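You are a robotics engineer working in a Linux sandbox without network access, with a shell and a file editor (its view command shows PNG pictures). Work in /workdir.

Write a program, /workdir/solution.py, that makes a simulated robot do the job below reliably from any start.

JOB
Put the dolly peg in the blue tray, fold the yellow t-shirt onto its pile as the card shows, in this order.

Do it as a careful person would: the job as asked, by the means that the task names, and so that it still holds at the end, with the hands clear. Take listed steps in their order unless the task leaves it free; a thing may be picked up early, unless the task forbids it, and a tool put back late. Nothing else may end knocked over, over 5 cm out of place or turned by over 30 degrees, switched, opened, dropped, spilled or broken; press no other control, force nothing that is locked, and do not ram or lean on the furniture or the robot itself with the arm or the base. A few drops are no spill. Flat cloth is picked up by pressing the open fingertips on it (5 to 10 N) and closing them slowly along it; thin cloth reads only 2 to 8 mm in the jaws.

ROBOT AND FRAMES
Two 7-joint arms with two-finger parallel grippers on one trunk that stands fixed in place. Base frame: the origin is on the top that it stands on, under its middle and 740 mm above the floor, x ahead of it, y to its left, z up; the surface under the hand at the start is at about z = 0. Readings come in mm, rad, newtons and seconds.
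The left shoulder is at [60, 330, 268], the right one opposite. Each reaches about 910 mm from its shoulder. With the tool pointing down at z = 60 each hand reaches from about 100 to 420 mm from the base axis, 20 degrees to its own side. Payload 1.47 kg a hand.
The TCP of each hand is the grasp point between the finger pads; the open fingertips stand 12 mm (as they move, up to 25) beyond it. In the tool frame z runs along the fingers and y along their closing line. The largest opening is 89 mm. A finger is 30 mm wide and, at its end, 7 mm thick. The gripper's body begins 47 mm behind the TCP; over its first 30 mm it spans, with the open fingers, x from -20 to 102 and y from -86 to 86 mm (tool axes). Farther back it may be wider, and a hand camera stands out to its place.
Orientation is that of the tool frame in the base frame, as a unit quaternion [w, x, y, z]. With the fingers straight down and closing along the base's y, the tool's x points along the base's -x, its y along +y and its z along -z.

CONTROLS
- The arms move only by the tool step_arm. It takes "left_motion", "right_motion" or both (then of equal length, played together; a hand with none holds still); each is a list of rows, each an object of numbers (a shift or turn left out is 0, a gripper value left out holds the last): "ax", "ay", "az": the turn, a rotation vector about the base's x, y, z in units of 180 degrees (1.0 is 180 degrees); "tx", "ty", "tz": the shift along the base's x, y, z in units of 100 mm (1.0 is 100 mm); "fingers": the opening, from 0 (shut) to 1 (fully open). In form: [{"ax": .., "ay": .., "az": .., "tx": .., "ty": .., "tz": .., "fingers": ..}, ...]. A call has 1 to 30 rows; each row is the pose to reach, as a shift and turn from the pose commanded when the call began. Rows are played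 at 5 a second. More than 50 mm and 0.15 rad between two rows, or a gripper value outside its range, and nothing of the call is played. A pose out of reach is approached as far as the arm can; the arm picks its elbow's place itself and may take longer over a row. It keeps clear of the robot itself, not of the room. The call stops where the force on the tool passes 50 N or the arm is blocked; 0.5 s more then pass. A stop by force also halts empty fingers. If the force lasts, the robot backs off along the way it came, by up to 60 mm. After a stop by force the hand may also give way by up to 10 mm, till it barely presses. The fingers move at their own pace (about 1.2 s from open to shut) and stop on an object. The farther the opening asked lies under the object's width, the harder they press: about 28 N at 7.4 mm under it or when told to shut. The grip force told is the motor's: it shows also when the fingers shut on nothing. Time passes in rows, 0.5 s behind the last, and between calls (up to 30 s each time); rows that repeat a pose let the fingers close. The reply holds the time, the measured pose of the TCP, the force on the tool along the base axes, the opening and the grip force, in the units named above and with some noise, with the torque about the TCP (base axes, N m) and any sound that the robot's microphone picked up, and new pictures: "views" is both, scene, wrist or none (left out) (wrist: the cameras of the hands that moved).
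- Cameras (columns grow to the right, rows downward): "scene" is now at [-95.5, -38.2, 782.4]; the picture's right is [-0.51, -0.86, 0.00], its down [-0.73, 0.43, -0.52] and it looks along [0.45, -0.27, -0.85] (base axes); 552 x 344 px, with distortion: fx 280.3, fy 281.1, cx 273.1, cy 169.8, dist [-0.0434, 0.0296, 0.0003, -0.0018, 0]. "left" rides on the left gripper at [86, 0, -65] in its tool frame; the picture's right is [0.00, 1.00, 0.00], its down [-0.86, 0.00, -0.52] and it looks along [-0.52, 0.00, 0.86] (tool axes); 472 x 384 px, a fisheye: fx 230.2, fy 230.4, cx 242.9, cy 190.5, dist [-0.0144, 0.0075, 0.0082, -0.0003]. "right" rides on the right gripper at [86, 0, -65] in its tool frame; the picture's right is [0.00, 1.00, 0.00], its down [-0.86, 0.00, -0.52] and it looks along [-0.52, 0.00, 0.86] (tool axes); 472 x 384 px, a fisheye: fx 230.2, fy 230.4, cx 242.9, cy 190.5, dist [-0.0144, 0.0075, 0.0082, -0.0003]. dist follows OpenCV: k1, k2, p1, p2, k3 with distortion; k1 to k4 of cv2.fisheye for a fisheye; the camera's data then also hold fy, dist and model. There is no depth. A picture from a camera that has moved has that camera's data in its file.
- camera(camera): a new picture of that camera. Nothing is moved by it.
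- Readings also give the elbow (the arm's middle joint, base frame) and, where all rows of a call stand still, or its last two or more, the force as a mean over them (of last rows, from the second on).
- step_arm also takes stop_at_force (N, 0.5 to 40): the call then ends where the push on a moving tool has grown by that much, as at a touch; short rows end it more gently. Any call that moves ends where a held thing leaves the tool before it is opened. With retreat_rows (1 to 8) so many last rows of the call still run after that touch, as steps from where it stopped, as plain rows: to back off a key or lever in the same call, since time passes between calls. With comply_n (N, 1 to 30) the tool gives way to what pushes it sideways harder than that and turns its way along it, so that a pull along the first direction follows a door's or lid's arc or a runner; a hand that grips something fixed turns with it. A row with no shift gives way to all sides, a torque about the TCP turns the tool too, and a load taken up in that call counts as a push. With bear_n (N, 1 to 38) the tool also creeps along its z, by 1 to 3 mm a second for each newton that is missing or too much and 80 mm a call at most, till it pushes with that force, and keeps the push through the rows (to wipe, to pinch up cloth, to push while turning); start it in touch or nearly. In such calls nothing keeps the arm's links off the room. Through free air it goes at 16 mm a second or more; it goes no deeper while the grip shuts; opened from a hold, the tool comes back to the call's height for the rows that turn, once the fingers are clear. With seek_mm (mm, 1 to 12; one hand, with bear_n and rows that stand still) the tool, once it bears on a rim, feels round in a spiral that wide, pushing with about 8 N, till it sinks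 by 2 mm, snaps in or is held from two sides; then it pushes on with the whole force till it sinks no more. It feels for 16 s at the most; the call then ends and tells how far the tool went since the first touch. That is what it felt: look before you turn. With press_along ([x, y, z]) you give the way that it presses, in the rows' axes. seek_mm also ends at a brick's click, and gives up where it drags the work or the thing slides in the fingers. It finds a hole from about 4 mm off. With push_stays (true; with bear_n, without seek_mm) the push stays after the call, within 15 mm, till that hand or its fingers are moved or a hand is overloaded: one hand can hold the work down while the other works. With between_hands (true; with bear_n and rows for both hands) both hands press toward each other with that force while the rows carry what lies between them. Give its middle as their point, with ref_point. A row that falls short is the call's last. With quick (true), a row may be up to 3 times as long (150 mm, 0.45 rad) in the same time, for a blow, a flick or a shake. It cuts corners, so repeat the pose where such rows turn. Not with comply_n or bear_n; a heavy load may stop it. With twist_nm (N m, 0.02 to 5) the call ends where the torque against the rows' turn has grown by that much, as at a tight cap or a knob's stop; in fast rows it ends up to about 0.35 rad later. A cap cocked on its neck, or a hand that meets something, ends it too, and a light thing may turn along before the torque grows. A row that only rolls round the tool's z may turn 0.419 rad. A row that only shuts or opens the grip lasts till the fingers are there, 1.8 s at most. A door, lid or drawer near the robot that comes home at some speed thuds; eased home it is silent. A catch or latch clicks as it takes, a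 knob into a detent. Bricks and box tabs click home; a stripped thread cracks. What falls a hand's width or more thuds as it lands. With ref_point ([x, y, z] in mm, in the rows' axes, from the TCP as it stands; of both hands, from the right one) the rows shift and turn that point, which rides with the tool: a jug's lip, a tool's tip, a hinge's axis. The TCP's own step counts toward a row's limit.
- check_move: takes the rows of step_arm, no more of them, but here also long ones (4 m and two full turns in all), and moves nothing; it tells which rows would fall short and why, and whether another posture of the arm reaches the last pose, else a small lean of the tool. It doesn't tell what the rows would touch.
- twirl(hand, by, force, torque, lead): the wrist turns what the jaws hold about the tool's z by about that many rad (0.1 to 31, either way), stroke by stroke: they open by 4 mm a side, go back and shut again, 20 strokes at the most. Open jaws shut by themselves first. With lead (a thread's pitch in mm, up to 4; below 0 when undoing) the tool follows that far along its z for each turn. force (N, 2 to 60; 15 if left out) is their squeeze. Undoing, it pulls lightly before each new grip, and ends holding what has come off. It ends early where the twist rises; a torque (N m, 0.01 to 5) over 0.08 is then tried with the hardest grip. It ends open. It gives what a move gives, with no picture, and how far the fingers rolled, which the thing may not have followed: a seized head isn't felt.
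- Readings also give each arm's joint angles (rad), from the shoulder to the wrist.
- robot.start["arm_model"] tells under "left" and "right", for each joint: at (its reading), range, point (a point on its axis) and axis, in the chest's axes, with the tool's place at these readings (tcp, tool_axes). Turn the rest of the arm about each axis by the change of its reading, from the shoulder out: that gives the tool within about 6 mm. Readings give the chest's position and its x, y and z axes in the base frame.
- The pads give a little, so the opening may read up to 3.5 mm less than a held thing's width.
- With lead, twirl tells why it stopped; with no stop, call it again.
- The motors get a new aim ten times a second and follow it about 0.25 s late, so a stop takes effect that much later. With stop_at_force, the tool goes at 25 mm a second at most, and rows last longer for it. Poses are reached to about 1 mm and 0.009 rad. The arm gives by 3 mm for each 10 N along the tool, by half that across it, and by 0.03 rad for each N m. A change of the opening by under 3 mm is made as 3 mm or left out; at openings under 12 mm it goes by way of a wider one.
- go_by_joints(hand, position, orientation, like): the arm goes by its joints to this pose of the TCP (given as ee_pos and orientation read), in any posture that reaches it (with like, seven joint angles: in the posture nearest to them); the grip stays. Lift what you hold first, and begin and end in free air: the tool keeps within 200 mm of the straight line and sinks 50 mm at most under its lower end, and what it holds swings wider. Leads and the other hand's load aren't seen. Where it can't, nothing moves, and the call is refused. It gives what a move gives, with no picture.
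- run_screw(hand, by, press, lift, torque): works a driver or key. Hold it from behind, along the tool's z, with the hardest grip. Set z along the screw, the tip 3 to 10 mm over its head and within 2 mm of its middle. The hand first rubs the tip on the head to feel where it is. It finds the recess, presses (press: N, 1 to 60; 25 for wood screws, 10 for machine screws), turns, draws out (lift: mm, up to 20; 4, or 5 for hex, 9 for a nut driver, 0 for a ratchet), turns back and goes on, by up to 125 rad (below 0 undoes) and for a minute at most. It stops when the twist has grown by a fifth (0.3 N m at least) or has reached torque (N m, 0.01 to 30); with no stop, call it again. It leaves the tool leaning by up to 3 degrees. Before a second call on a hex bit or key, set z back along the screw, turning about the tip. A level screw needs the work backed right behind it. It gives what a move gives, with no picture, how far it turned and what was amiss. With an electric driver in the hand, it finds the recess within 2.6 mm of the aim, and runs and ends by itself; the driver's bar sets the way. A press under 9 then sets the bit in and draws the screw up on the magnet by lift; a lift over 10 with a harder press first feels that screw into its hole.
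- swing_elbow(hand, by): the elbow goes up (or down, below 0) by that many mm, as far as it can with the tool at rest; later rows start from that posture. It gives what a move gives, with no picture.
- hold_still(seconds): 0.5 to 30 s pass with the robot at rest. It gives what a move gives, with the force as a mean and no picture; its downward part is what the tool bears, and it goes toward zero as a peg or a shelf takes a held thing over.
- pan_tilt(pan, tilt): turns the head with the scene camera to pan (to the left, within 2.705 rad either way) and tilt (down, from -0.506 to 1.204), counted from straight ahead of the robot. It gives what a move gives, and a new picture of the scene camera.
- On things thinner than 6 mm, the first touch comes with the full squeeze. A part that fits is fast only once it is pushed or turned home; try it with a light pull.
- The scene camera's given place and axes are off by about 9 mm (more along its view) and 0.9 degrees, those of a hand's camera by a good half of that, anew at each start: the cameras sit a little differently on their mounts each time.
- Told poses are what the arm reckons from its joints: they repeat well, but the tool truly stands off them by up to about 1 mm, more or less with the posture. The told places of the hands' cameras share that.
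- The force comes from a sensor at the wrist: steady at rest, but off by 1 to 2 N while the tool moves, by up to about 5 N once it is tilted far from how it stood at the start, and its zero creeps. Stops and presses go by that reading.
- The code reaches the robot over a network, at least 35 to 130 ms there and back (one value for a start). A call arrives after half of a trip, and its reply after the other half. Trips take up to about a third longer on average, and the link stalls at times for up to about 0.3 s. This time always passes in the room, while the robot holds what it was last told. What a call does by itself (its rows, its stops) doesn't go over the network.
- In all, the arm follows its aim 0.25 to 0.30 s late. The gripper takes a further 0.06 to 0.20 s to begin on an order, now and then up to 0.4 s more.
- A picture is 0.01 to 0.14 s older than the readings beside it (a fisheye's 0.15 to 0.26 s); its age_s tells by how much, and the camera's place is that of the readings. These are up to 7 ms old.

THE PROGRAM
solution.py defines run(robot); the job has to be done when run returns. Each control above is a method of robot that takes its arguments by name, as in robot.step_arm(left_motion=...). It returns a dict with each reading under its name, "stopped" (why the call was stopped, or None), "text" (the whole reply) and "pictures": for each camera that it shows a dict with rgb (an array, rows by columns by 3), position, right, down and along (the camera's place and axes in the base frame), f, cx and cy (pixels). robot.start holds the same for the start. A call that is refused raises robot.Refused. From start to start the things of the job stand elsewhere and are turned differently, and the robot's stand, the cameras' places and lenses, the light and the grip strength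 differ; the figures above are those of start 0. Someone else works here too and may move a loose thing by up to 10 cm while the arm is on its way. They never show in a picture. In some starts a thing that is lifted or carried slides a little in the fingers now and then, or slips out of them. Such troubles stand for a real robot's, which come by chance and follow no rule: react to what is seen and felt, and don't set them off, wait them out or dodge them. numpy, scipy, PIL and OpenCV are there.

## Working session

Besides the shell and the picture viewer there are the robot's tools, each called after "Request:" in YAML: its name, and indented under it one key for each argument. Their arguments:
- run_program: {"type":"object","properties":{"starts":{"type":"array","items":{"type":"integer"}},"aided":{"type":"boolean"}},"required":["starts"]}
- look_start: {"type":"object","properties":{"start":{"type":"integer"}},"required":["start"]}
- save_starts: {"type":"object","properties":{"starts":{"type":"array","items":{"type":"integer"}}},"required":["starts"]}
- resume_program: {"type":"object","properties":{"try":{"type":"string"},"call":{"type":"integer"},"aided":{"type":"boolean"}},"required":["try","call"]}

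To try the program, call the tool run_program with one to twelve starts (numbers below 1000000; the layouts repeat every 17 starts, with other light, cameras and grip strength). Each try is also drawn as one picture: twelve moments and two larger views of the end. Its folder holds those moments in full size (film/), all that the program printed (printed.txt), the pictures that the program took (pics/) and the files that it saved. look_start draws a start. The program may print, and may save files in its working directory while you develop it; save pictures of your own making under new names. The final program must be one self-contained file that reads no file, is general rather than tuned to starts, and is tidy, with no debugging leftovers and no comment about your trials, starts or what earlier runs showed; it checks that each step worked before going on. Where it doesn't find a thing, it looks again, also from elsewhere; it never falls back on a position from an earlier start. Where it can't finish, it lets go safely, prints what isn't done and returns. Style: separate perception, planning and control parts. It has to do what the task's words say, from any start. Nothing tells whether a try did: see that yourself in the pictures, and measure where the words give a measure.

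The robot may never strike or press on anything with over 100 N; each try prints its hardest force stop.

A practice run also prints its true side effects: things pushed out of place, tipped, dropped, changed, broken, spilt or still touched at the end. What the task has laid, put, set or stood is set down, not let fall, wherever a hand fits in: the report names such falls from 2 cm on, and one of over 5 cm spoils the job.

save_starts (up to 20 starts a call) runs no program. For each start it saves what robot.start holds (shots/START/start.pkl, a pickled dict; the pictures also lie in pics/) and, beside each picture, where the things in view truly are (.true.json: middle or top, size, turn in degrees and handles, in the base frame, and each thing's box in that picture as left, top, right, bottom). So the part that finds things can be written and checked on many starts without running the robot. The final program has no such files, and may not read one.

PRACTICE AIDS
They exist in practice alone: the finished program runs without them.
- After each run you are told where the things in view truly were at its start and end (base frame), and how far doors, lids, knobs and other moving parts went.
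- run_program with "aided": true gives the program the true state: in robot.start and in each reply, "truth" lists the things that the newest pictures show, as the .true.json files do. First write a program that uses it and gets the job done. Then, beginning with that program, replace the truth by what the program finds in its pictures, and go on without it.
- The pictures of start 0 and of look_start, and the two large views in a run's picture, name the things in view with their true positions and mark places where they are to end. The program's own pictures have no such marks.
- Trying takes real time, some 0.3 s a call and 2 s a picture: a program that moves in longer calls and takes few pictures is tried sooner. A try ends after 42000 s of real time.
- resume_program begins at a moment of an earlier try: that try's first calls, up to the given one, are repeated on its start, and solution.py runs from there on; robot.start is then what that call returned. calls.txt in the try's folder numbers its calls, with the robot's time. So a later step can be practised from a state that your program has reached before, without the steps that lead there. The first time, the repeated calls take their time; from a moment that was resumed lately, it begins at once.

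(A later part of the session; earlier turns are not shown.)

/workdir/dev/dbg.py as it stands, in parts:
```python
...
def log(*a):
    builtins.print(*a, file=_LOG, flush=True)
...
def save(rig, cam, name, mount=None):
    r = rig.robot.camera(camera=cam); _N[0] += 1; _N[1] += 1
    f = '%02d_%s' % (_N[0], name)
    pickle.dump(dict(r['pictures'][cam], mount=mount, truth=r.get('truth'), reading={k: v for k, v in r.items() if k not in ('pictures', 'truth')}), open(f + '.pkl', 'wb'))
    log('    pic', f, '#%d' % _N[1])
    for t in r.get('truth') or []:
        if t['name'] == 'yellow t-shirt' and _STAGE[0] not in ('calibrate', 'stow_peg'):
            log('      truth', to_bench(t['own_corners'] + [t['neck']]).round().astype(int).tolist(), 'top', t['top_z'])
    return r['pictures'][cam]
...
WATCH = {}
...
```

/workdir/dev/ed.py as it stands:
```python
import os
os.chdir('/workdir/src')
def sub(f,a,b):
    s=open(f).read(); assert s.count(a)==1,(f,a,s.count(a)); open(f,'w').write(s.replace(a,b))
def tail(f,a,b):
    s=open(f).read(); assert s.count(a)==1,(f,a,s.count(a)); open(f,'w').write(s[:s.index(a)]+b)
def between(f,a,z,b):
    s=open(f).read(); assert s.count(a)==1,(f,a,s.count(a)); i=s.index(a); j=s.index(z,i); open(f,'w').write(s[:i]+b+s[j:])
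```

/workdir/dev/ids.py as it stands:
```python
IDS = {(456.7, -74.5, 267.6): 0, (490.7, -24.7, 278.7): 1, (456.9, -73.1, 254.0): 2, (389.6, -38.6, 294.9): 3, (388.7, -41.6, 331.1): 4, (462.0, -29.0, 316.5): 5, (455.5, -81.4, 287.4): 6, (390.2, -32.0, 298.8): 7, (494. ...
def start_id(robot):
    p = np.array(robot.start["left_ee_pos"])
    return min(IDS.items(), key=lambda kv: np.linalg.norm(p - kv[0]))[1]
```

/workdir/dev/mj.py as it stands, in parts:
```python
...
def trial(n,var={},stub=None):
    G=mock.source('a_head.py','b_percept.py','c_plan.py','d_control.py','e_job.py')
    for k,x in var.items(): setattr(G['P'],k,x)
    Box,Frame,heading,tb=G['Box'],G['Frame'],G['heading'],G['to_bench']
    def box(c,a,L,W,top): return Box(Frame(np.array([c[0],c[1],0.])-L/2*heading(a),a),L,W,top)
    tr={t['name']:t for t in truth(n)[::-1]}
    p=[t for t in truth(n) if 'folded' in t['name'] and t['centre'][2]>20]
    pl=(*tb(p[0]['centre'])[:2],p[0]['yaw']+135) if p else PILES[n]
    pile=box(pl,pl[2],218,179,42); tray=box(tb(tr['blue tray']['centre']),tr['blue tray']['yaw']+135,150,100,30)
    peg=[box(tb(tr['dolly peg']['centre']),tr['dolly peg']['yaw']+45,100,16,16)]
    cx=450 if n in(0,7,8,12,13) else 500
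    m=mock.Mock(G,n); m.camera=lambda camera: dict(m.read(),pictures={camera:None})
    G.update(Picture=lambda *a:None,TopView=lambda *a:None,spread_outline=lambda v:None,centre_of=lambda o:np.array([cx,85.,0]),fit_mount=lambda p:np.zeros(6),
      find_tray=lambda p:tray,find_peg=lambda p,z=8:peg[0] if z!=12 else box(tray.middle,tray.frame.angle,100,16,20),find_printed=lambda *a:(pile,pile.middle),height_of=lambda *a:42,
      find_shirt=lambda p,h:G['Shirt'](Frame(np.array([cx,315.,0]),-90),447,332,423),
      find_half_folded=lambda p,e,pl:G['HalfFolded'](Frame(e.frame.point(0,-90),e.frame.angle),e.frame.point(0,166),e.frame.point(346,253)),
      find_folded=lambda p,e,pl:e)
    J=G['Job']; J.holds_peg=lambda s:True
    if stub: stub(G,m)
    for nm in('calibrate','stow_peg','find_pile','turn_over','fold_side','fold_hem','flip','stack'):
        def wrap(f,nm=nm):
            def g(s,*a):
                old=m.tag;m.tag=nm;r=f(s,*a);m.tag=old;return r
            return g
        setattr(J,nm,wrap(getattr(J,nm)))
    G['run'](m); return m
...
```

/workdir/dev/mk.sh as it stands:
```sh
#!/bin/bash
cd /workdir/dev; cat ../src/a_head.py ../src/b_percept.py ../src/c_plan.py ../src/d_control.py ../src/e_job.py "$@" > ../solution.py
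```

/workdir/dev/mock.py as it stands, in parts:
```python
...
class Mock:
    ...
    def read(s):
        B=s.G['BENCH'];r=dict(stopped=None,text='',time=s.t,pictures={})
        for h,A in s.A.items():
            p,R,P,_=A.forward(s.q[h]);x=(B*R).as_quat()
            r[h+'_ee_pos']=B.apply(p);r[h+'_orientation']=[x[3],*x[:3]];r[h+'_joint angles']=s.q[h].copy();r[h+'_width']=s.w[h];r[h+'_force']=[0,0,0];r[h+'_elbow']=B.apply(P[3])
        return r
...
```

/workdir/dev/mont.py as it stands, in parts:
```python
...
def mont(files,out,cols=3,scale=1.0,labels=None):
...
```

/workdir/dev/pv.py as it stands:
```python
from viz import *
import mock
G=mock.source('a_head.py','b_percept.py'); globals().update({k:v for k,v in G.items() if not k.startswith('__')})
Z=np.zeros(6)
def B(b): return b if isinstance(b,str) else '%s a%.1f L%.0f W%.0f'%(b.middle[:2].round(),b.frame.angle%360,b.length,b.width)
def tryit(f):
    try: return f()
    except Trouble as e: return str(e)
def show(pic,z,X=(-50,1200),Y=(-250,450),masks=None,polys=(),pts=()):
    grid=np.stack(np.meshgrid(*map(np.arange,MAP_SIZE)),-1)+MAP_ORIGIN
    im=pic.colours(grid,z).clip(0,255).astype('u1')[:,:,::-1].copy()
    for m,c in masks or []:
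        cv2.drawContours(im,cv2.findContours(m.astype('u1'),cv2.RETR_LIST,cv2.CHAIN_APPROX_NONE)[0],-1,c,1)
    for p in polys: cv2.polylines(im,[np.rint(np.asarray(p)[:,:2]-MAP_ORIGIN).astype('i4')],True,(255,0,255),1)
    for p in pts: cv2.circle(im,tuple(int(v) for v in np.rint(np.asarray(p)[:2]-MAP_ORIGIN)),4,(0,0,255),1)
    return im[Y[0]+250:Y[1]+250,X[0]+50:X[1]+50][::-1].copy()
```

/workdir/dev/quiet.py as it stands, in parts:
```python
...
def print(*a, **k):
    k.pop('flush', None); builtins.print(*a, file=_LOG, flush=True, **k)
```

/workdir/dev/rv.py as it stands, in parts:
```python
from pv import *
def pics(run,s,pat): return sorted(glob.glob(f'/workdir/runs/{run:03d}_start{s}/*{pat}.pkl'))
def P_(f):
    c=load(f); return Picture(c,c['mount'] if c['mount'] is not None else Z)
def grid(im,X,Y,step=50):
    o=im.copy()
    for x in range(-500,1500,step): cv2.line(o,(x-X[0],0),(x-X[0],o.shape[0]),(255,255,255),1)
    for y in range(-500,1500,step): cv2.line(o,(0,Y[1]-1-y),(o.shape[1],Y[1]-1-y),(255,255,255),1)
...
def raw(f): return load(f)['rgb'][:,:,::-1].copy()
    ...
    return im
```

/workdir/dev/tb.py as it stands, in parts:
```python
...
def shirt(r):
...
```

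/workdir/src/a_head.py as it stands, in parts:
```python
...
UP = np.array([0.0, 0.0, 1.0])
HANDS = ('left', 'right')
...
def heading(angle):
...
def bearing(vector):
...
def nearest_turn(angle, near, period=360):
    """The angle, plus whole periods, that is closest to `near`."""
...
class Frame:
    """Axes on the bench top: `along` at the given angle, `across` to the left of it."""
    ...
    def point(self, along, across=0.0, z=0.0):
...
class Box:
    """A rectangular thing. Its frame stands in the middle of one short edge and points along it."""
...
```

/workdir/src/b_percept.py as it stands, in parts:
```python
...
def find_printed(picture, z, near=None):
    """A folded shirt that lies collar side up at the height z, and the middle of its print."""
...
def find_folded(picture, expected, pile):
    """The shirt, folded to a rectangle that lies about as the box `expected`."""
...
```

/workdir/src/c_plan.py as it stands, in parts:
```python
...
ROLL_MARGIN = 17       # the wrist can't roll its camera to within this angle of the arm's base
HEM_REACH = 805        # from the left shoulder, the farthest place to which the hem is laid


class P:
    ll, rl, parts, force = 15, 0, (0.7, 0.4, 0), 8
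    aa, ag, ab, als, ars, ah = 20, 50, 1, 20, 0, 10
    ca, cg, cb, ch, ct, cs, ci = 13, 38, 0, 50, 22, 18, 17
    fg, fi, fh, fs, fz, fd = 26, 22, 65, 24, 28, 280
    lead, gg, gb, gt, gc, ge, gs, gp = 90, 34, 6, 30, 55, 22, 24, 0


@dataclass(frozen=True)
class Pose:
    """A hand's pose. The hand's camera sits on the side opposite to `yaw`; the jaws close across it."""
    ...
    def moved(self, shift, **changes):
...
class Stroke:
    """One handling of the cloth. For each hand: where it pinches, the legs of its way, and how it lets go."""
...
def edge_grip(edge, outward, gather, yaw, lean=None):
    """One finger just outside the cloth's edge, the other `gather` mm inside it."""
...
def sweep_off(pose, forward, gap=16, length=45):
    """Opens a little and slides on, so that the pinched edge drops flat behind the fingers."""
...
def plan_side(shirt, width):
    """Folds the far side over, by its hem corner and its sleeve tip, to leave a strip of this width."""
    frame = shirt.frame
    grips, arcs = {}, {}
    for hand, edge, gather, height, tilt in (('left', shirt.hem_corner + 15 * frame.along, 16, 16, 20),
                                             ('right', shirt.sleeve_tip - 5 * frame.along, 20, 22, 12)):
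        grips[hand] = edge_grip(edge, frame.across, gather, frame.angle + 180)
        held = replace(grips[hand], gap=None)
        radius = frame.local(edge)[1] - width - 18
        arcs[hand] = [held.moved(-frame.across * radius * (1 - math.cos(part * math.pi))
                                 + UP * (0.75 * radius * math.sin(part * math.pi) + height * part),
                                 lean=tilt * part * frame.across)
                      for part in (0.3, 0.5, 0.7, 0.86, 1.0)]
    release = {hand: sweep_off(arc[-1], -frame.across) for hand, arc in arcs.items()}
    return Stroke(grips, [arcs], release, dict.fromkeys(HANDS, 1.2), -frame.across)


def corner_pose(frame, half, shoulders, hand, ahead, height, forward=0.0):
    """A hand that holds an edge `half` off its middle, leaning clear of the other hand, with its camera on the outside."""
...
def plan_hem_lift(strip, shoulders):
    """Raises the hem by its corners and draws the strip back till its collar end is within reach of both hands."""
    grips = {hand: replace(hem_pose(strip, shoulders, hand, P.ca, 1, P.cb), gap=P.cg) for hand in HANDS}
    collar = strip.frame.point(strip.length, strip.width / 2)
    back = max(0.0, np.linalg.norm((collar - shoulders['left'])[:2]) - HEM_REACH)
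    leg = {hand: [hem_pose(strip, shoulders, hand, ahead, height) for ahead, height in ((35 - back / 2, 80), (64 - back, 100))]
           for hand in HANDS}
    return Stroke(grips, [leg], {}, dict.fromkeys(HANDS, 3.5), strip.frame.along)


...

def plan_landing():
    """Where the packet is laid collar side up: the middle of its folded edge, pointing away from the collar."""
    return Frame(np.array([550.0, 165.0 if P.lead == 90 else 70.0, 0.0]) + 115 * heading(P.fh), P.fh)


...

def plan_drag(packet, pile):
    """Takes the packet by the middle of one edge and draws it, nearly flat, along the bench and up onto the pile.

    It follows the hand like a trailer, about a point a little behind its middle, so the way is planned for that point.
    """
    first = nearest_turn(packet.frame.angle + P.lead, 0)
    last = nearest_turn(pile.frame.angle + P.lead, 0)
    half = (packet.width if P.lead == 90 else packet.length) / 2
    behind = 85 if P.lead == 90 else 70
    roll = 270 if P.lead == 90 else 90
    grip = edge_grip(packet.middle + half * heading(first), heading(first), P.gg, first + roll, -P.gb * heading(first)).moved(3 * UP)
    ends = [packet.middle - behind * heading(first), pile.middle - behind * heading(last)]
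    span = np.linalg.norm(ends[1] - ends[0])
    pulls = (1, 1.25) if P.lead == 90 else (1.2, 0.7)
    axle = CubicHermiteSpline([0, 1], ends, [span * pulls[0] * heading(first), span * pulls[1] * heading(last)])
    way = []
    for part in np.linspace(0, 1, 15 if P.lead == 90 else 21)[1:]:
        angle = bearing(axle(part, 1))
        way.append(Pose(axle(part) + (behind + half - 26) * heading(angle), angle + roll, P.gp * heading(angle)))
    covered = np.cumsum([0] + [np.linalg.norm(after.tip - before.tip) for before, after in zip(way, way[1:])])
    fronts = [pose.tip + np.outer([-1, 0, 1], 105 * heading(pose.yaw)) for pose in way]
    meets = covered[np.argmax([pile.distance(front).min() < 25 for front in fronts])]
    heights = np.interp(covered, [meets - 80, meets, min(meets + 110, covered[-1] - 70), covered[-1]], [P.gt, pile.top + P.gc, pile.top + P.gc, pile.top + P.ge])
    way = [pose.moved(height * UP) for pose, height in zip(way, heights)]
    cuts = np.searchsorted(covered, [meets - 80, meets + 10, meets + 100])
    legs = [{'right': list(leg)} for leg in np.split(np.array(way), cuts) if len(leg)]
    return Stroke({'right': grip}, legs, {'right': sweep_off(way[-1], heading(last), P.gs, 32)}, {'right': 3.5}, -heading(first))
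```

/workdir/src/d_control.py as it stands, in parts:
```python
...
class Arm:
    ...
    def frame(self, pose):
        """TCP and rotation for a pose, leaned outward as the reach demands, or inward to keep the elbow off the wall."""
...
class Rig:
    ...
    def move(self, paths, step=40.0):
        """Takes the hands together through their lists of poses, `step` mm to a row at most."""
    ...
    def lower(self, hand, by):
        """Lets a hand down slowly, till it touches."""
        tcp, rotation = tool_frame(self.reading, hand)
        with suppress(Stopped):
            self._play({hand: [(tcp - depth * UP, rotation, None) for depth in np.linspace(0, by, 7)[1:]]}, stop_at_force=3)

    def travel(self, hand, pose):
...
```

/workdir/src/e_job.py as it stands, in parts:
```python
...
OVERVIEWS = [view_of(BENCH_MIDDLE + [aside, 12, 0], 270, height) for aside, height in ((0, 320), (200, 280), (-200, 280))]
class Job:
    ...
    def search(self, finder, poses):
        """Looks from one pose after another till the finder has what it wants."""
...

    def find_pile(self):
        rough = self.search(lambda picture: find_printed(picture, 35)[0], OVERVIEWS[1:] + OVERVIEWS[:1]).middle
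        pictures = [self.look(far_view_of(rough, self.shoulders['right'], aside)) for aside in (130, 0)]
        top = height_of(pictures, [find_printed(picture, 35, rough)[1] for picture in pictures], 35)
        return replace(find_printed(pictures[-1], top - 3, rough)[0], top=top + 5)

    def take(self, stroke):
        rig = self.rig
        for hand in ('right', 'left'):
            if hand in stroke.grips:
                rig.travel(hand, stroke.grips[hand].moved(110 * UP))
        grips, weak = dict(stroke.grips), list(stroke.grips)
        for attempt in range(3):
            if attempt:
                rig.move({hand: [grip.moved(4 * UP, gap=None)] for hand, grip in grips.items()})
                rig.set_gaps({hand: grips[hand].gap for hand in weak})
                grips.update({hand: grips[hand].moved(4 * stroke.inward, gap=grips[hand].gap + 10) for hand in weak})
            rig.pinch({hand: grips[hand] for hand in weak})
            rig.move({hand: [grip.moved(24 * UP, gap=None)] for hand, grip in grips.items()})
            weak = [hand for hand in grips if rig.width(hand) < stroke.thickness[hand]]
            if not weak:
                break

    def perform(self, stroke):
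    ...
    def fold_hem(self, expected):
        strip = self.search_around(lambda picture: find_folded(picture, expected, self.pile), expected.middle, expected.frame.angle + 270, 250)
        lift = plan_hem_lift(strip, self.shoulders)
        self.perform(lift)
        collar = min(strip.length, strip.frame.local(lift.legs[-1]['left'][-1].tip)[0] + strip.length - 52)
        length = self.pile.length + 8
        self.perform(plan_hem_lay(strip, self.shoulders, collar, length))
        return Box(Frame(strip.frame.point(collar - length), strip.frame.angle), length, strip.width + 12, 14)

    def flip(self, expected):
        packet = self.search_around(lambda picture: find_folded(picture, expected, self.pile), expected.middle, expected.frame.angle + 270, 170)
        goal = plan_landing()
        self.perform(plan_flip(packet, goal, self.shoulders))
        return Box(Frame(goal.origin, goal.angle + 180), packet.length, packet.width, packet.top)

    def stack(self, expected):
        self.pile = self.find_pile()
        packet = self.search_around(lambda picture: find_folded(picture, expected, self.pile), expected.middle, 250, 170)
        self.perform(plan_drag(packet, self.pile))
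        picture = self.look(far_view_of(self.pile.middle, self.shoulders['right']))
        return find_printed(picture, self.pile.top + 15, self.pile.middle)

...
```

View /workdir/dev/m1.png

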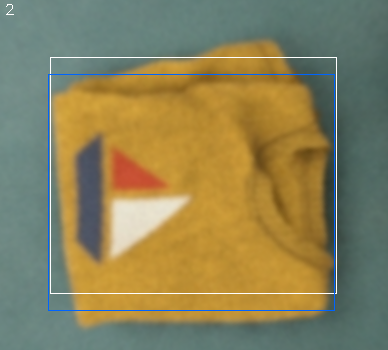

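```bash
cd /workdir/dev; cat > t2.py <<'E'
from ed import *
between('c_plan.py','    fg, fi, fh','@dataclass(frozen=True)\nclass Pose','''    bl, br, reach = 4, 23, 725
    mode, fg, fi, fh, fs, fz, fd, fb, fp, fe = 'end', 40, 30, 238, 24, 24, 275, 0, 0, 0
    gg, gb, gt, gc, ge, gs, gp, go = 34, 6, 30, 55, 22, 24, 0, 12


''')
sub('c_plan.py',"HEM_REACH = 805        # from the left shoulder, the farthest place to which the hem is laid\n","")
sub('c_plan.py',"- HEM_REACH)","- P.reach)")
sub('c_plan.py',"+ 330)","+ 360 - ROLL_MARGIN)")
sub('c_plan.py',"""    for hand, edge, gather, height, tilt in (('left', shirt.hem_corner + 15 * frame.along, 16, 16, 20),
                                             ('right', shirt.sleeve_tip - 5 * frame.along, 20, 22, 12)):""",
"""    for hand, edge, gather, slack, height, tilt in (('left', shirt.hem_corner + 15 * frame.along, 16, P.bl, 16, 20),
                                                    ('right', shirt.sleeve_tip - 5 * frame.along, 20, P.br, 22, 12)):""")
sub('c_plan.py',"- width - 18","- width - slack")
sub('c_plan.py',"""for ahead, height in ((35 - back / 2, 80), (64 - back, 100))]""","""for ahead, height in ((35 - back / 2, 90), (102 - back, 150))]""")
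sub('e_job.py',"strip.length - 52)","strip.length - 100)")
between('c_plan.py','def plan_landing','def plan_drag','''def plan_landing(packet):
    """Where the packet is laid collar side up."""
    return replace(packet, frame=Frame(np.array([555.0, 168.0, 0.0]) - packet.length / 2 * heading(P.fh), P.fh))


def plan_flip(packet, goal, shoulders):
    """Lifts the packet by the corners of its open end, turns it as it hangs and lays it down on its other face."""
    end = Frame(packet.frame.point(packet.length), packet.frame.angle)
    last = Frame(goal.frame.point(goal.length), goal.frame.angle - 180)
    hanging = packet.length + 10

    def pose(hand, frame, ahead, height, forward):
        if P.mode == 'end':
            return corner_pose(frame, packet.width / 2 - P.fi, shoulders, hand, ahead, height, forward)
        side = 1 if hand == 'left' else -1
        return Pose(frame.point(ahead, side * (packet.width / 2 - P.fg / 2 - 2), height), frame.angle + 180, forward * frame.along - side * 12 * frame.across)

    def both(way):
        return {hand: [pose(hand, *point) for point in way] for hand in HANDS}

    inside = P.fg / 2 - 3 + P.fe if P.mode == 'end' else P.fi
    grips = {hand: replace(path[0], gap=P.fg + 6) for hand, path in both([(end, -inside, 3, -P.fb)]).items()}
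    midway = Frame((end.point(-110) + last.point(P.fd)) / 2, (end.angle + last.angle) / 2)
    lift = both([(end, -50, 110, 0), (end, -90, 195, 0), (end, -110, hanging, 0), (midway, 0, hanging + 5, 0), (last, P.fd + 10, hanging, 0)])
    lay = both([(last, ahead, height, P.fp * part) for ahead, height, part in
                ((P.fd - 25, hanging - 45, 0.2), (175, 120, 0.5), (95, 60, 0.8), (50, P.fz + 8, 1), (25, P.fz, 1))])
    release = {hand: sweep_off(path[-1], -last.along, P.fs, 36 if P.mode == 'end' else 12) for hand, path in lay.items()}
    return Stroke(grips, [lift, lay], release, dict.fromkeys(HANDS, 2.9), -end.along)


''')
between('c_plan.py','    first = nearest_turn(packet','    covered = np','''    first, last = (nearest_turn(box.frame.angle + 90, 0) for box in (packet, pile))
    half, behind = packet.width / 2, 85
    grip = edge_grip(packet.middle + half * heading(first), heading(first), P.gg, first + 270, -P.gb * heading(first)).moved(3 * UP)
    ends = [packet.middle - behind * heading(first), pile.middle - behind * heading(last)]
    span = np.linalg.norm(ends[1] - ends[0])
    axle = CubicHermiteSpline([0, 1], ends, [span * heading(first), 1.25 * span * heading(last)])
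    way = []
    for part in np.linspace(0, 1, 15)[1:]:
        angle = bearing(axle(part, 1))
        way.append(Pose(axle(part) + (behind + half - P.go) * heading(angle), angle + 270, P.gp * heading(angle)))
''')
sub('c_plan.py',"P.gs, 32)}, {'right': 3.5}","P.gs, 32)}, {'right': 2.9}")
sub('e_job.py',"""        goal = plan_landing()
        self.perform(plan_flip(packet, goal, self.shoulders))
        return Box(Frame(goal.origin, goal.angle + 180), packet.length, packet.width, packet.top)
""","""        goal = plan_landing(packet)
        self.perform(plan_flip(packet, goal, self.shoulders))
        return goal
""")
sub('e_job.py',"""    def find_pile(self):
        rough = self.search(lambda picture: find_printed(picture, 35)[0], OVERVIEWS[1:] + OVERVIEWS[:1]).middle
""","""    def find_pile(self, near=None):
        rough = self.search(lambda picture: find_printed(picture, 35, near)[0], OVERVIEWS[1:] + OVERVIEWS[:1]).middle
""")
sub('e_job.py',"""        self.pile = self.find_pile()
        packet""","""        self.pile = self.find_pile(self.pile.middle)
        packet""")
sub('e_job.py',"""            rig.move({hand: [grip.moved(24 * UP, gap=None)] for hand, grip in grips.items()})
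""","""            with suppress(Stopped):
                rig.move({hand: [grip.moved(24 * UP, gap=None)] for hand, grip in grips.items()})
""")
E
python3 t2.py
cat > e8.py <<'E'
WATCH.update(flip=['right', 'left'], stack=['right'])
S_ = dict(mode='side', reach=780, fg=30, fi=36, fp=35, fh=255, fz=32)
VAR = {0: dict(), 1: dict(gc=35, gt=18, fg=46, fi=26), 3: dict(gc=80, gt=50, fg=34, fb=6, reach=705), 4: dict(gg=26, gb=8, fg=50, fb=4, reach=705), 5: dict(gg=44, gb=4, fi=36, bl=10),
       6: dict(fz=18, fs=18, gs=18, fe=8, fg=36, fp=20),
       2: dict(S_), 13: dict(S_, fh=240, fg=38, fp=50, gc=45), 14: dict(S_, fg=24, fi=44, gg=28), 7: dict(S_, fh=280, fp=15, fi=30, gg=40)}
_run0 = run
def run(robot):
    v = VAR.get(start_id(robot), {}); log('variant', start_id(robot), v)
    for k, x in v.items(): setattr(P, k, x)
    try: _run0(robot)
    except Exception: log(traceback.format_exc()); raise
E
cat > mv.py <<'E'
import mj,numpy as np,sys
src=open(sys.argv[1]).read(); exec(src[src.index('\n')+1:src.index('_run0')])
for n,v in VAR.items():
    m=mj.trial(n,v)
    print(n,*['%s: '%t+' '.join('%s=%.0f'%x for x in m.stats[t].items() if x[0] in('gap','col','card','llim','rlim','llean','rlean','err'))+'\n  ' for t in sys.argv[2:]],end='\r')
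E
python3 mv.py e8.py fold_hem flip
```

```text
0 fold_hem: gap=46 col=131 card=115 llim=79 llean=-17 rlim=21 rlean=-22 err=-0
   flip: gap=51 col=156 card=93 llim=47 llean=-25 rlim=22 rlean=-19 err=-0
  1 fold_hem: gap=54 col=137 card=124 llim=79 llean=-17 rlim=21 rlean=-22 err=-0
   flip: gap=60 col=159 card=91 llim=47 llean=-25 rlim=21 rlean=-19 err=-0
  3 fold_hem: gap=46 col=131 card=121 llim=78 llean=-15 rlim=21 rlean=-22 err=-0
   flip: gap=47 col=153 card=93 llim=47 llean=-25 rlim=23 rlean=-19 err=-0
  4 fold_hem: gap=46 col=131 card=121 llim=78 llean=-15 rlim=21 rlean=-22 err=-0
   flip: gap=47 col=153 card=93 llim=47 llean=-25 rlim=23 rlean=-19 err=-0
  5 fold_hem: gap=46 col=132 card=116 llim=78 llean=-17 rlim=21 rlean=-22 err=-0
   flip: gap=41 col=160 card=98 llim=47 llean=-26 rlim=22 rlean=-19 err=-0
  6 fold_hem: gap=46 col=131 card=115 llim=79 llean=-17 rlim=21 rlean=-22 err=-0
   flip: gap=41 col=142 card=75 llim=11 llean=-25 rlim=21 rlean=-20 err=-0
  2 fold_hem: gap=47 col=132 card=92 llim=79 llean=-25 rlim=21 rlean=-22 err=-0
   flip: gap=36 col=58 card=34 llim=83 llean=-37 rlim=31 rlean=-37 err=-0
  13 fold_hem: gap=46 col=131 card=89 llim=80 llean=-25 rlim=21 rlean=-22 err=-0
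   flip: gap=32 col=45 card=48 llim=77 llean=-51 rlim=31 rlean=-40 err=-0
  14 fold_hem: gap=46 col=131 card=89 llim=80 llean=-25 rlim=20 rlean=-22 err=-0
   flip: gap=41 col=57 card=32 llim=80 llean=-37 rlim=30 rlean=-37 err=-0
  7 fold_hem: gap=46 col=131 card=89 llim=80 llean=-25 rlim=21 rlean=-22 err=-0
   flip: gap=19 col=134 card=116 llim=79 llean=-19 rlim=32 rlean=-19 err=-0
  
```

```bash
cd /workdir/dev; ./mk.sh dbg.py ids.py e8.py; cd ..; python3 - <<'E'
import sys;sys.path.insert(0,'dev')
import os;os.chdir('dev')
from rv import *
for s in (0,4,13):
    f=pics(13,s,'_stack')[0]
    print(B(find_printed(P_(f),35,np.array([900,130,0]))[0]))
    f=pics(13,s,'_stack')[3]
    pile=find_printed(P_(pics(13,s,'stow_peg')[-1]),35)[0]
    print(B(tryit(lambda:find_folded(P_(f),Box(Frame(np.array([599,269,0.]),245 if s!=13 else 200),226,196,14),replace(pile,top=42)))))
E
```

```text
[894. 135.] a242.1 L218 W188
[565. 175.] a249.6 L224 W219
[922. 205.] a269.8 L216 W187
[554. 174.] a247.7 L220 W226
[888. 114.] a237.4 L217 W188
[572.  71.] a206.0 L224 W217
```

Request:
run_program:
  starts: [0,1,2,3,4,5,6,7,13,14]
  aided: true

```text
start 0: the program ran to its end; ended at 285 s after 177 calls; force stops 0; side effects: none; picture: runs/014_start0/film.png
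truly, at the start (base frame, mm): dolly peg middle [642.0, -356.0, 8.0], turned -111.0 degrees; dolly tray top [206.0, 18.0, 4.0], turned 109.0 degrees; yellow t-shirt middle [377.0, -259.0, 2.0], its own corners (two of the hem, then the upper outer ends) [[659.0, -213.0, 2.0], [424.0, 22.0, 2.0], [118.0, -162.0, 3.0], [475.0, -519.0, 3.0]], the middle of its top edge [234.0, -402.0, 2.0], 100% lying open; folding card middle [363.0, -704.0, 133.0], turned 128.0 degrees; blue tray middle [206.0, 18.0, 15.0], turned 109.0 degrees; folded yellow t-shirt middle [725.0, -537.0, 31.0], turned 108.0 degrees; folded yellow t-shirt middle [733.0, -542.0, 10.0], turned 106.0 degrees
truly, at the end (base frame, mm): dolly peg middle [205.0, 15.0, 12.0], turned -161.0 degrees; dolly tray top [206.0, 18.0, 4.0], turned 109.0 degrees; yellow t-shirt middle [745.0, -481.0, 43.0], its own corners (two of the hem, then the upper outer ends) [[674.0, -618.0, 62.0], [692.0, -424.0, 54.0], [694.0, -431.0, 9.0], [771.0, -381.0, 21.0]], the middle of its top edge [685.0, -439.0, 2.0], 29% lying open; folded yellow t-shirt middle [726.0, -571.0, 31.0], turned 92.0 degrees; folded yellow t-shirt middle [733.0, -546.0, 10.0], turned 104.0 degrees; folding card middle [363.0, -704.0, 133.0], turned 128.0 degrees; blue tray middle [206.0, 18.0, 15.0], turned 109.0 degrees

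start 1: the program ran to its end; ended at 246 s after 160 calls; force stops 0; side effects: none; picture: runs/014_start1/film.png
truly, at the start (base frame, mm): dolly peg middle [668.0, -346.0, 8.0], turned 178.0 degrees; dolly tray top [348.0, -30.0, 4.0], turned 130.0 degrees; yellow t-shirt middle [413.0, -294.0, 2.0], its own corners (two of the hem, then the upper outer ends) [[694.0, -248.0, 2.0], [459.0, -13.0, 2.0], [153.0, -197.0, 3.0], [510.0, -554.0, 3.0]], the middle of its top edge [269.0, -438.0, 2.0], 100% lying open; blue tray middle [348.0, -30.0, 15.0], turned 130.0 degrees; folding card middle [314.0, -692.0, 133.0], turned 138.0 degrees
truly, at the end (base frame, mm): dolly peg middle [348.0, -30.0, 12.0], turned -140.0 degrees; dolly tray top [348.0, -30.0, 4.0], turned 130.0 degrees; yellow t-shirt middle [710.0, -520.0, 39.0], its own corners (two of the hem, then the upper outer ends) [[680.0, -653.0, 61.0], [628.0, -588.0, 51.0], [643.0, -481.0, 7.0], [701.0, -432.0, 6.0]], the middle of its top edge [605.0, -478.0, 2.0], 30% lying open; folded yellow t-shirt middle [731.0, -594.0, 31.0], turned 117.0 degrees; folded yellow t-shirt middle [728.0, -584.0, 10.0], turned 119.0 degrees; blue tray middle [348.0, -30.0, 15.0], turned 130.0 degrees; folding card middle [314.0, -692.0, 133.0], turned 138.0 degrees

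start 2: the program ran to its end; ended at 240 s after 161 calls; force stops 0; side effects: none; picture: runs/014_start2/film.png
truly, at the start (base frame, mm): dolly peg middle [711.0, -318.0, 8.0], turned -131.0 degrees; dolly tray top [211.0, -72.0, 4.0], turned 130.0 degrees; yellow t-shirt middle [413.0, -294.0, 2.0], its own corners (two of the hem, then the upper outer ends) [[694.0, -248.0, 2.0], [459.0, -13.0, 2.0], [153.0, -197.0, 3.0], [510.0, -554.0, 3.0]], the middle of its top edge [269.0, -438.0, 2.0], 100% lying open; folding card middle [452.0, -780.0, 133.0], turned 129.0 degrees; blue tray middle [211.0, -72.0, 15.0], turned 130.0 degrees; folded yellow t-shirt middle [687.0, -603.0, 31.0], turned 130.0 degrees; folded yellow t-shirt middle [687.0, -601.0, 10.0], turned 127.0 degrees
truly, at the end (base frame, mm): dolly peg middle [212.0, -73.0, 12.0], turned -141.0 degrees; dolly tray top [211.0, -72.0, 4.0], turned 130.0 degrees; yellow t-shirt middle [626.0, -549.0, 37.0], its own corners (two of the hem, then the upper outer ends) [[788.0, -709.0, 15.0], [566.0, -546.0, 59.0], [651.0, -543.0, 48.0], [573.0, -562.0, 35.0]], the middle of its top edge [534.0, -499.0, 2.0], 33% lying open; folded yellow t-shirt middle [695.0, -615.0, 31.0], turned 129.0 degrees; folded yellow t-shirt middle [689.0, -604.0, 10.0], turned 128.0 degrees; folding card middle [452.0, -780.0, 133.0], turned 129.0 degrees

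start 3: the program ran to its end; ended at 254 s after 161 calls; force stops 0; side effects: none; picture: runs/014_start3/film.png
truly, at the start (base frame, mm): dolly peg middle [622.0, -398.0, 8.0], turned -128.0 degrees; dolly tray top [297.0, 28.0, 4.0], turned 142.0 degrees; yellow t-shirt middle [413.0, -294.0, 2.0], its own corners (two of the hem, then the upper outer ends) [[694.0, -248.0, 2.0], [459.0, -13.0, 2.0], [153.0, -197.0, 3.0], [510.0, -554.0, 3.0]], the middle of its top edge [269.0, -438.0, 2.0], 100% lying open; blue tray middle [297.0, 28.0, 15.0], turned 142.0 degrees; folded yellow t-shirt middle [735.0, -554.0, 31.0], turned 130.0 degrees; folding card middle [478.0, -796.0, 133.0], turned 123.0 degrees; folded yellow t-shirt middle [735.0, -552.0, 10.0], turned 127.0 degrees
truly, at the end (base frame, mm): dolly peg middle [297.0, 24.0, 12.0], turned -129.0 degrees; dolly tray top [297.0, 28.0, 4.0], turned 142.0 degrees; yellow t-shirt middle [717.0, -509.0, 43.0], its own corners (two of the hem, then the upper outer ends) [[704.0, -635.0, 54.0], [649.0, -566.0, 70.0], [645.0, -489.0, 6.0], [681.0, -411.0, 41.0]], the middle of its top edge [641.0, -491.0, 2.0], 30% lying open; folded yellow t-shirt middle [735.0, -554.0, 31.0], turned 130.0 degrees; folded yellow t-shirt middle [735.0, -552.0, 10.0], turned 127.0 degrees; blue tray middle [297.0, 28.0, 15.0], turned 142.0 degrees; folding card middle [478.0, -796.0, 133.0], turned 123.0 degrees

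start 4: the program ran to its end; ended at 184 s after 108 calls; force stops 0; side effects: kid tee is still touched; picture: runs/014_start4/film.png
truly, at the start (base frame, mm): dolly peg middle [665.0, -393.0, 8.0], turned -126.0 degrees; dolly tray top [212.0, -28.0, 4.0], turned 141.0 degrees; yellow t-shirt middle [413.0, -294.0, 2.0], its own corners (two of the hem, then the upper outer ends) [[694.0, -248.0, 2.0], [459.0, -13.0, 2.0], [153.0, -197.0, 3.0], [510.0, -554.0, 3.0]], the middle of its top edge [269.0, -438.0, 2.0], 100% lying open; folding card middle [465.0, -758.0, 133.0], turned 134.0 degrees; blue tray middle [212.0, -28.0, 15.0], turned 141.0 degrees
truly, at the end (base frame, mm): dolly peg middle [210.0, -30.0, 12.0], turned -129.0 degrees; dolly tray top [212.0, -28.0, 4.0], turned 141.0 degrees; yellow t-shirt middle [381.0, -184.0, 11.0], its own corners (two of the hem, then the upper outer ends) [[413.0, -311.0, 11.0], [477.0, -275.0, 2.0], [328.0, -216.0, 17.0], [448.0, -153.0, 6.0]], the middle of its top edge [445.0, -259.0, 2.0], 27% lying open; blue tray middle [212.0, -28.0, 15.0], turned 141.0 degrees; folded yellow t-shirt middle [797.0, -512.0, 31.0], turned 135.0 degrees; folded yellow t-shirt middle [800.0, -513.0, 10.0], turned 133.0 degrees
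Not done: a move was stopped (stopped in row 1 (right hand): the held thing left the tool; the commanded pose is now the measured one)

start 5: the program ran to its end; ended at 253 s after 161 calls; force stops 0; side effects: none; picture: runs/014_start5/film.png
truly, at the start (base frame, mm): dolly peg middle [650.0, -437.0, 8.0], turned -120.0 degrees; dolly tray top [205.0, -67.0, 4.0], turned 133.0 degrees; yellow t-shirt middle [413.0, -294.0, 2.0], its own corners (two of the hem, then the upper outer ends) [[694.0, -248.0, 2.0], [459.0, -13.0, 2.0], [153.0, -197.0, 3.0], [510.0, -554.0, 3.0]], the middle of its top edge [269.0, -438.0, 2.0], 100% lying open; folding card middle [341.0, -692.0, 133.0], turned 134.0 degrees; blue tray middle [205.0, -67.0, 15.0], turned 133.0 degrees
truly, at the end (base frame, mm): dolly peg middle [203.0, -68.0, 12.0], turned -137.0 degrees; dolly tray top [205.0, -67.0, 4.0], turned 133.0 degrees; yellow t-shirt middle [725.0, -530.0, 43.0], its own corners (two of the hem, then the upper outer ends) [[783.0, -643.0, 52.0], [694.0, -623.0, 54.0], [646.0, -533.0, 6.0], [658.0, -449.0, 36.0]], the middle of its top edge [642.0, -541.0, 2.0], 31% lying open; folded yellow t-shirt middle [766.0, -555.0, 31.0], turned 151.0 degrees; folded yellow t-shirt middle [767.0, -557.0, 10.0], turned 149.0 degrees; folding card middle [341.0, -692.0, 133.0], turned 134.0 degrees

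start 6: the program ran to its end; ended at 249 s after 161 calls; force stops 0; side effects: none; picture: runs/014_start6/film.png
truly, at the start (base frame, mm): dolly peg middle [729.0, -387.0, 8.0], turned -127.0 degrees; dolly tray top [202.0, -37.0, 4.0], turned 167.0 degrees; yellow t-shirt middle [413.0, -294.0, 2.0], its own corners (two of the hem, then the upper outer ends) [[694.0, -248.0, 2.0], [459.0, -13.0, 2.0], [153.0, -197.0, 3.0], [510.0, -554.0, 3.0]], the middle of its top edge [269.0, -438.0, 2.0], 100% lying open; folding card middle [468.0, -789.0, 133.0], turned 139.0 degrees; blue tray middle [202.0, -37.0, 15.0], turned 167.0 degrees; folded yellow t-shirt middle [752.0, -619.0, 31.0], turned 163.0 degrees; folded yellow t-shirt middle [753.0, -616.0, 10.0], turned 160.0 degrees
truly, at the end (base frame, mm): dolly peg middle [202.0, -40.0, 12.0], turned -104.0 degrees; dolly tray top [202.0, -37.0, 4.0], turned 167.0 degrees; yellow t-shirt middle [702.0, -607.0, 42.0], its own corners (two of the hem, then the upper outer ends) [[770.0, -709.0, 68.0], [694.0, -703.0, 57.0], [627.0, -634.0, 4.0], [625.0, -546.0, 29.0]], the middle of its top edge [613.0, -644.0, 2.0], 29% lying open; folded yellow t-shirt middle [760.0, -622.0, 31.0], turned 161.0 degrees; folded yellow t-shirt middle [755.0, -616.0, 10.0], turned 160.0 degrees; folding card middle [468.0, -789.0, 133.0], turned 139.0 degrees

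start 7: the program ran to its end; ended at 280 s after 190 calls; force stops 0; side effects: none; picture: runs/014_start7/film.png
truly, at the start (base frame, mm): dolly peg middle [662.0, -327.0, 8.0], turned -173.0 degrees; dolly tray top [266.0, 59.0, 4.0], turned 153.0 degrees; yellow t-shirt middle [377.0, -259.0, 2.0], its own corners (two of the hem, then the upper outer ends) [[659.0, -213.0, 2.0], [424.0, 23.0, 2.0], [118.0, -162.0, 3.0], [475.0, -519.0, 3.0]], the middle of its top edge [234.0, -402.0, 2.0], 100% lying open; blue tray middle [266.0, 59.0, 15.0], turned 153.0 degrees; folding card middle [360.0, -714.0, 133.0], turned 143.0 degrees; folded yellow t-shirt middle [746.0, -534.0, 31.0], turned 161.0 degrees; folded yellow t-shirt middle [748.0, -531.0, 10.0], turned 159.0 degrees
truly, at the end (base frame, mm): dolly peg middle [266.0, 57.0, 12.0], turned -117.0 degrees; dolly tray top [266.0, 59.0, 4.0], turned 153.0 degrees; yellow t-shirt middle [748.0, -524.0, 57.0], its own corners (two of the hem, then the upper outer ends) [[809.0, -563.0, 43.0], [694.0, -535.0, 92.0], [779.0, -539.0, 47.0], [685.0, -502.0, 51.0]], the middle of its top edge [664.0, -495.0, 58.0], 26% lying open; folded yellow t-shirt middle [784.0, -545.0, 31.0], turned 163.0 degrees; folded yellow t-shirt middle [757.0, -533.0, 10.0], turned 160.0 degrees; blue tray middle [266.0, 59.0, 15.0], turned 153.0 degrees; folding card middle [360.0, -714.0, 133.0], turned 143.0 degrees
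Not done: the pile is not in view

start 13: the program ran to its end; ended at 246 s after 160 calls; force stops 0; side effects: none; picture: runs/014_start13/film.png
truly, at the start (base frame, mm): dolly peg middle [600.0, -334.0, 8.0], turned -145.0 degrees; dolly tray top [236.0, 24.0, 4.0], turned 117.0 degrees; yellow t-shirt middle [377.0, -259.0, 2.0], its own corners (two of the hem, then the upper outer ends) [[659.0, -213.0, 2.0], [424.0, 22.0, 2.0], [118.0, -162.0, 3.0], [475.0, -519.0, 3.0]], the middle of its top edge [234.0, -402.0, 2.0], 100% lying open; folding card middle [370.0, -722.0, 133.0], turned 133.0 degrees; blue tray middle [236.0, 24.0, 15.0], turned 117.0 degrees; folded yellow t-shirt middle [708.0, -550.0, 31.0], turned 103.0 degrees; folded yellow t-shirt middle [715.0, -554.0, 10.0], turned 100.0 degrees
truly, at the end (base frame, mm): dolly peg middle [235.0, 22.0, 12.0], turned -153.0 degrees; dolly tray top [236.0, 24.0, 4.0], turned 117.0 degrees; yellow t-shirt middle [482.0, -269.0, 17.0], its own corners (two of the hem, then the upper outer ends) [[475.0, -418.0, 5.0], [603.0, -323.0, 9.0], [525.0, -268.0, 52.0], [449.0, -192.0, 24.0]], the middle of its top edge [456.0, -176.0, 31.0], 27% lying open; blue tray middle [236.0, 24.0, 15.0], turned 117.0 degrees; folding card middle [370.0, -722.0, 133.0], turned 133.0 degrees; folded yellow t-shirt middle [708.0, -550.0, 31.0], turned 103.0 degrees; folded yellow t-shirt middle [715.0, -554.0, 10.0], turned 100.0 degrees
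Not done: a move was stopped (stopped in row 1 (left hand): the arm was blocked (arm near the other arm); the commanded pose is now the measured one)

start 14: the program ran to its end; ended at 249 s after 162 calls; force stops 0; side effects: none; picture: runs/014_start14/film.png
truly, at the start (base frame, mm): dolly peg middle [615.0, -438.0, 8.0], turned -159.0 degrees; dolly tray top [222.0, -54.0, 4.0], turned 123.0 degrees; yellow t-shirt middle [413.0, -294.0, 2.0], its own corners (two of the hem, then the upper outer ends) [[694.0, -248.0, 2.0], [459.0, -13.0, 2.0], [153.0, -197.0, 3.0], [510.0, -554.0, 3.0]], the middle of its top edge [269.0, -438.0, 2.0], 100% lying open; blue tray middle [222.0, -54.0, 15.0], turned 123.0 degrees; folding card middle [450.0, -814.0, 133.0], turned 138.0 degrees
truly, at the end (base frame, mm): dolly peg middle [220.0, -57.0, 12.0], turned -148.0 degrees; dolly tray top [222.0, -54.0, 4.0], turned 123.0 degrees; yellow t-shirt middle [761.0, -538.0, 40.0], its own corners (two of the hem, then the upper outer ends) [[912.0, -637.0, 54.0], [709.0, -522.0, 63.0], [788.0, -529.0, 58.0], [703.0, -500.0, 34.0]], the middle of its top edge [697.0, -467.0, 23.0], 29% lying open; folded yellow t-shirt middle [802.0, -613.0, 31.0], turned 123.0 degrees; folded yellow t-shirt middle [790.0, -590.0, 10.0], turned 123.0 degrees; folding card middle [450.0, -814.0, 133.0], turned 138.0 degrees; blue tray middle [222.0, -54.0, 15.0], turned 123.0 degrees
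```

```bash
cd /workdir/dev; python3 sm.py 14 | cut -c1-420; cat > t.py <<'E'
from rv import *
ims=[];lab=[]
for s in (0,1,3,5,6,2,7,14):
    L=open(f'/workdir/runs/014_start{s}/log.txt').read()
    ims.append(raw(pics(14,s,'_flip')[0]));lab.append(f'{s} before')
    fs=pics(14,s,'_stack')
    ims.append(raw(fs[3]));lab.append(f'{s} after')
mont(ims,'m1.png',4,.9,lab)
E
python3 t.py
```

```text
start0 0 {}
    |over p4.0/3.6 H4.0/3.6 |side ((271,81 a-16.1) corner [ -7. 248.] tip [325. 348.]) p1.6/4.0 p3.2/2.0 H3.2/2.0 |_hem ((294,180 a-15.1) L445 W171) p4.8/3.2 p4.8/5.6 H4.4/5.6 |flip ((302,143 a-10.9) L233 W182) p3.2/4.0 H3.2/4.0 |tack ((585,246 a238.6) L206 W203) p4.0 H3.6 top ['86.0'] real 5540 max 388
start1 1 {'gc': 35, 'gt': 18, 'fg': 46, 'fi': 26}
    |over p3.6/4.0 H3.6/3.6 |side ((301,72 a-14.2) corner [ -4. 239.] tip [326. 342.]) p2.8/2.4 H2.8/2.4 |_hem ((325,166 a-12.8) L442 W177) p4.0/3.6 H4.0/3.6 |flip ((321,153 a-13.0) L217 W185) p5.6/6.8 H5.6/5.2 |tack ((578,235 a243.5) L218 W183) p5.2 H4.8 top ['79.0'] real 4898 max 413
start2 2 {'mode': 'side', 'reach': 780, 'fg': 30, 'fi': 36, 'fp': 35, 'fh': 255, 'fz': 32}
    |over p4.0/3.3 H4.0/3.3 |side ((273,73 a-15.2) corner [-11. 229.] tip [319. 344.]) p4.3/2.3 H2.0/2.3 |_hem ((301,168 a-13.3) L436 W185) p5.0/4.0 H5.0/4.0 |flip ((368,137 a-11.6) L224 W203) p3.6/4.0 H3.3/4.0 |tack ((593,205 a244.2) L200 W280) p6.3 H6.3 top ['80.0'] real 4700 max 476
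start3 3 {'gc': 80, 'gt': 50, 'fg': 34, 'fb': 6, 'reach': 705}
    |over p4.3/4.1 H4.3/4.1 |side ((266,78 a-15.7) corner [-11. 239.] tip [319. 347.]) p4.3/2.7 H2.4/2.4 |_hem ((293,173 a-14.2) L437 W180) p4.3/4.3 H4.3/4.3 |flip ((292,160 a-14.2) L221 W194) p4.3/4.1 H4.3/4.1 |tack ((584,243 a243.0) L210 W191) p4.1 H4.1 top ['77.0'] real 4958 max 396
start4 4 {'gg': 26, 'gb': 8, 'fg': 50, 'fb': 4, 'reach': 705}
    |over p4.5/4.0 H4.5/3.5 |side ((264,71 a-14.5) corner [ -5. 245.] tip [328. 348.]) p2.4/2.9 H2.4/2.9 |_hem ((295,166 a-12.3) L439 W172) p5.1/4.5 H5.1/4.5 |flip ((295,161 a-15.2) L227 W190) p top ['33.0'] real 3750 max 423
start5 5 {'gg': 44, 'gb': 4, 'fi': 36, 'bl': 10}
    |over p4.2/3.4 H4.2/3.4 |side ((266,76 a-15.5) corner [ -6. 238.] tip [326. 346.]) p3.0/2.7 H2.7/2.3 |_hem ((295,173 a-14.5) L438 W180) p6.5/5.7 H6.1/4.9 |flip ((312,161 a-14.7) L222 W201) p5.3/3.4 H4.9/3.4 |tack ((580,235 a245.0) L205 W195) p7.2 H6.8 top ['81.0'] real 4980 max 450
start6 6 {'fz': 18, 'fs': 18, 'gs': 18, 'fe': 8, 'fg': 36, 'fp': 20}
    |over p4.4/3.7 H4.1/3.7 |side ((272,80 a-16.1) corner [ -7. 243.] tip [322. 346.]) p3.3/3.3 H3.0/2.2 |_hem ((300,175 a-14.7) L436 W178) p6.3/4.8 H5.9/4.8 |flip ((313,160 a-15.9) L224 W191) p4.8/5.9 H4.8/5.9 |tack ((586,232 a241.3) L208 W186) p3.7 H3.7 top ['81.0'] real 4866 max 448
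start7 7 {'mode': 'side', 'reach': 780, 'fg': 30, 'fi': 30, 'fp': 15, 'fh': 280, 'fz': 32, 'gg': 40}
    |over p4.5/3.9 H4.5/3.9 |side ((268,79 a-15.7) corner [ -7. 243.] tip [318. 340.]) p4.5/2.8 H2.5/2.8 |_hem ((295,174 a-14.8) L439 W181) p5.9/5.3 H5.9/4.8 |flip ((375,154 a-16.6) L229 W202) p5.3/4.5 p2.0/4.5 p3.9/4.5 H3.9/4.5 |tack ((489,171 a303.0) L220 W233) p3.6 H3.6 find_printed FAILED NotSeen('the pile is not in view') top ['96.0'] real 5674 max 441
start13 13 {'mode': 'side', 'reach': 780, 'fg': 38, 'fi': 36, 'fp': 50, 'fh': 240, 'fz': 32, 'gc': 45}
    |over p5.9/3.9 H3.9/3.9 |side ((268,79 a-15.6) corner [ -5. 250.] tip [329. 350.]) p3.1/2.0 H2.7/2.0 |_hem ((294,173 a-13.7) L441 W181) p2.7/4.7 p5.9/4.3 H5.9/4.3 |flip ((371,155 a-12.9) L234 W202) p0.0/6.2 p0.0/5.9 p1.6/5.9 H1.6/5.9 top ['65.0'] real 5289 max 353
start14 14 {'mode': 'side', 'reach': 780, 'fg': 24, 'fi': 44, 'fp': 35, 'fh': 255, 'fz': 32, 'gg': 28}
    |over p4.0/4.0 H4.0/3.6 |side ((263,78 a-15.7) corner [ -7. 240.] tip [315. 337.]) p2.8/2.4 H2.4/2.4 |_hem ((290,174 a-14.6) L436 W180) p4.8/4.4 H4.8/4.0 |flip ((370,142 a-15.1) L229 W197) p7.2/4.0 H6.4/4.0 |tack ((595,196 a234.3) L205 W246) p4.4 H4.4 top ['81.0'] real 5277 max 439
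```

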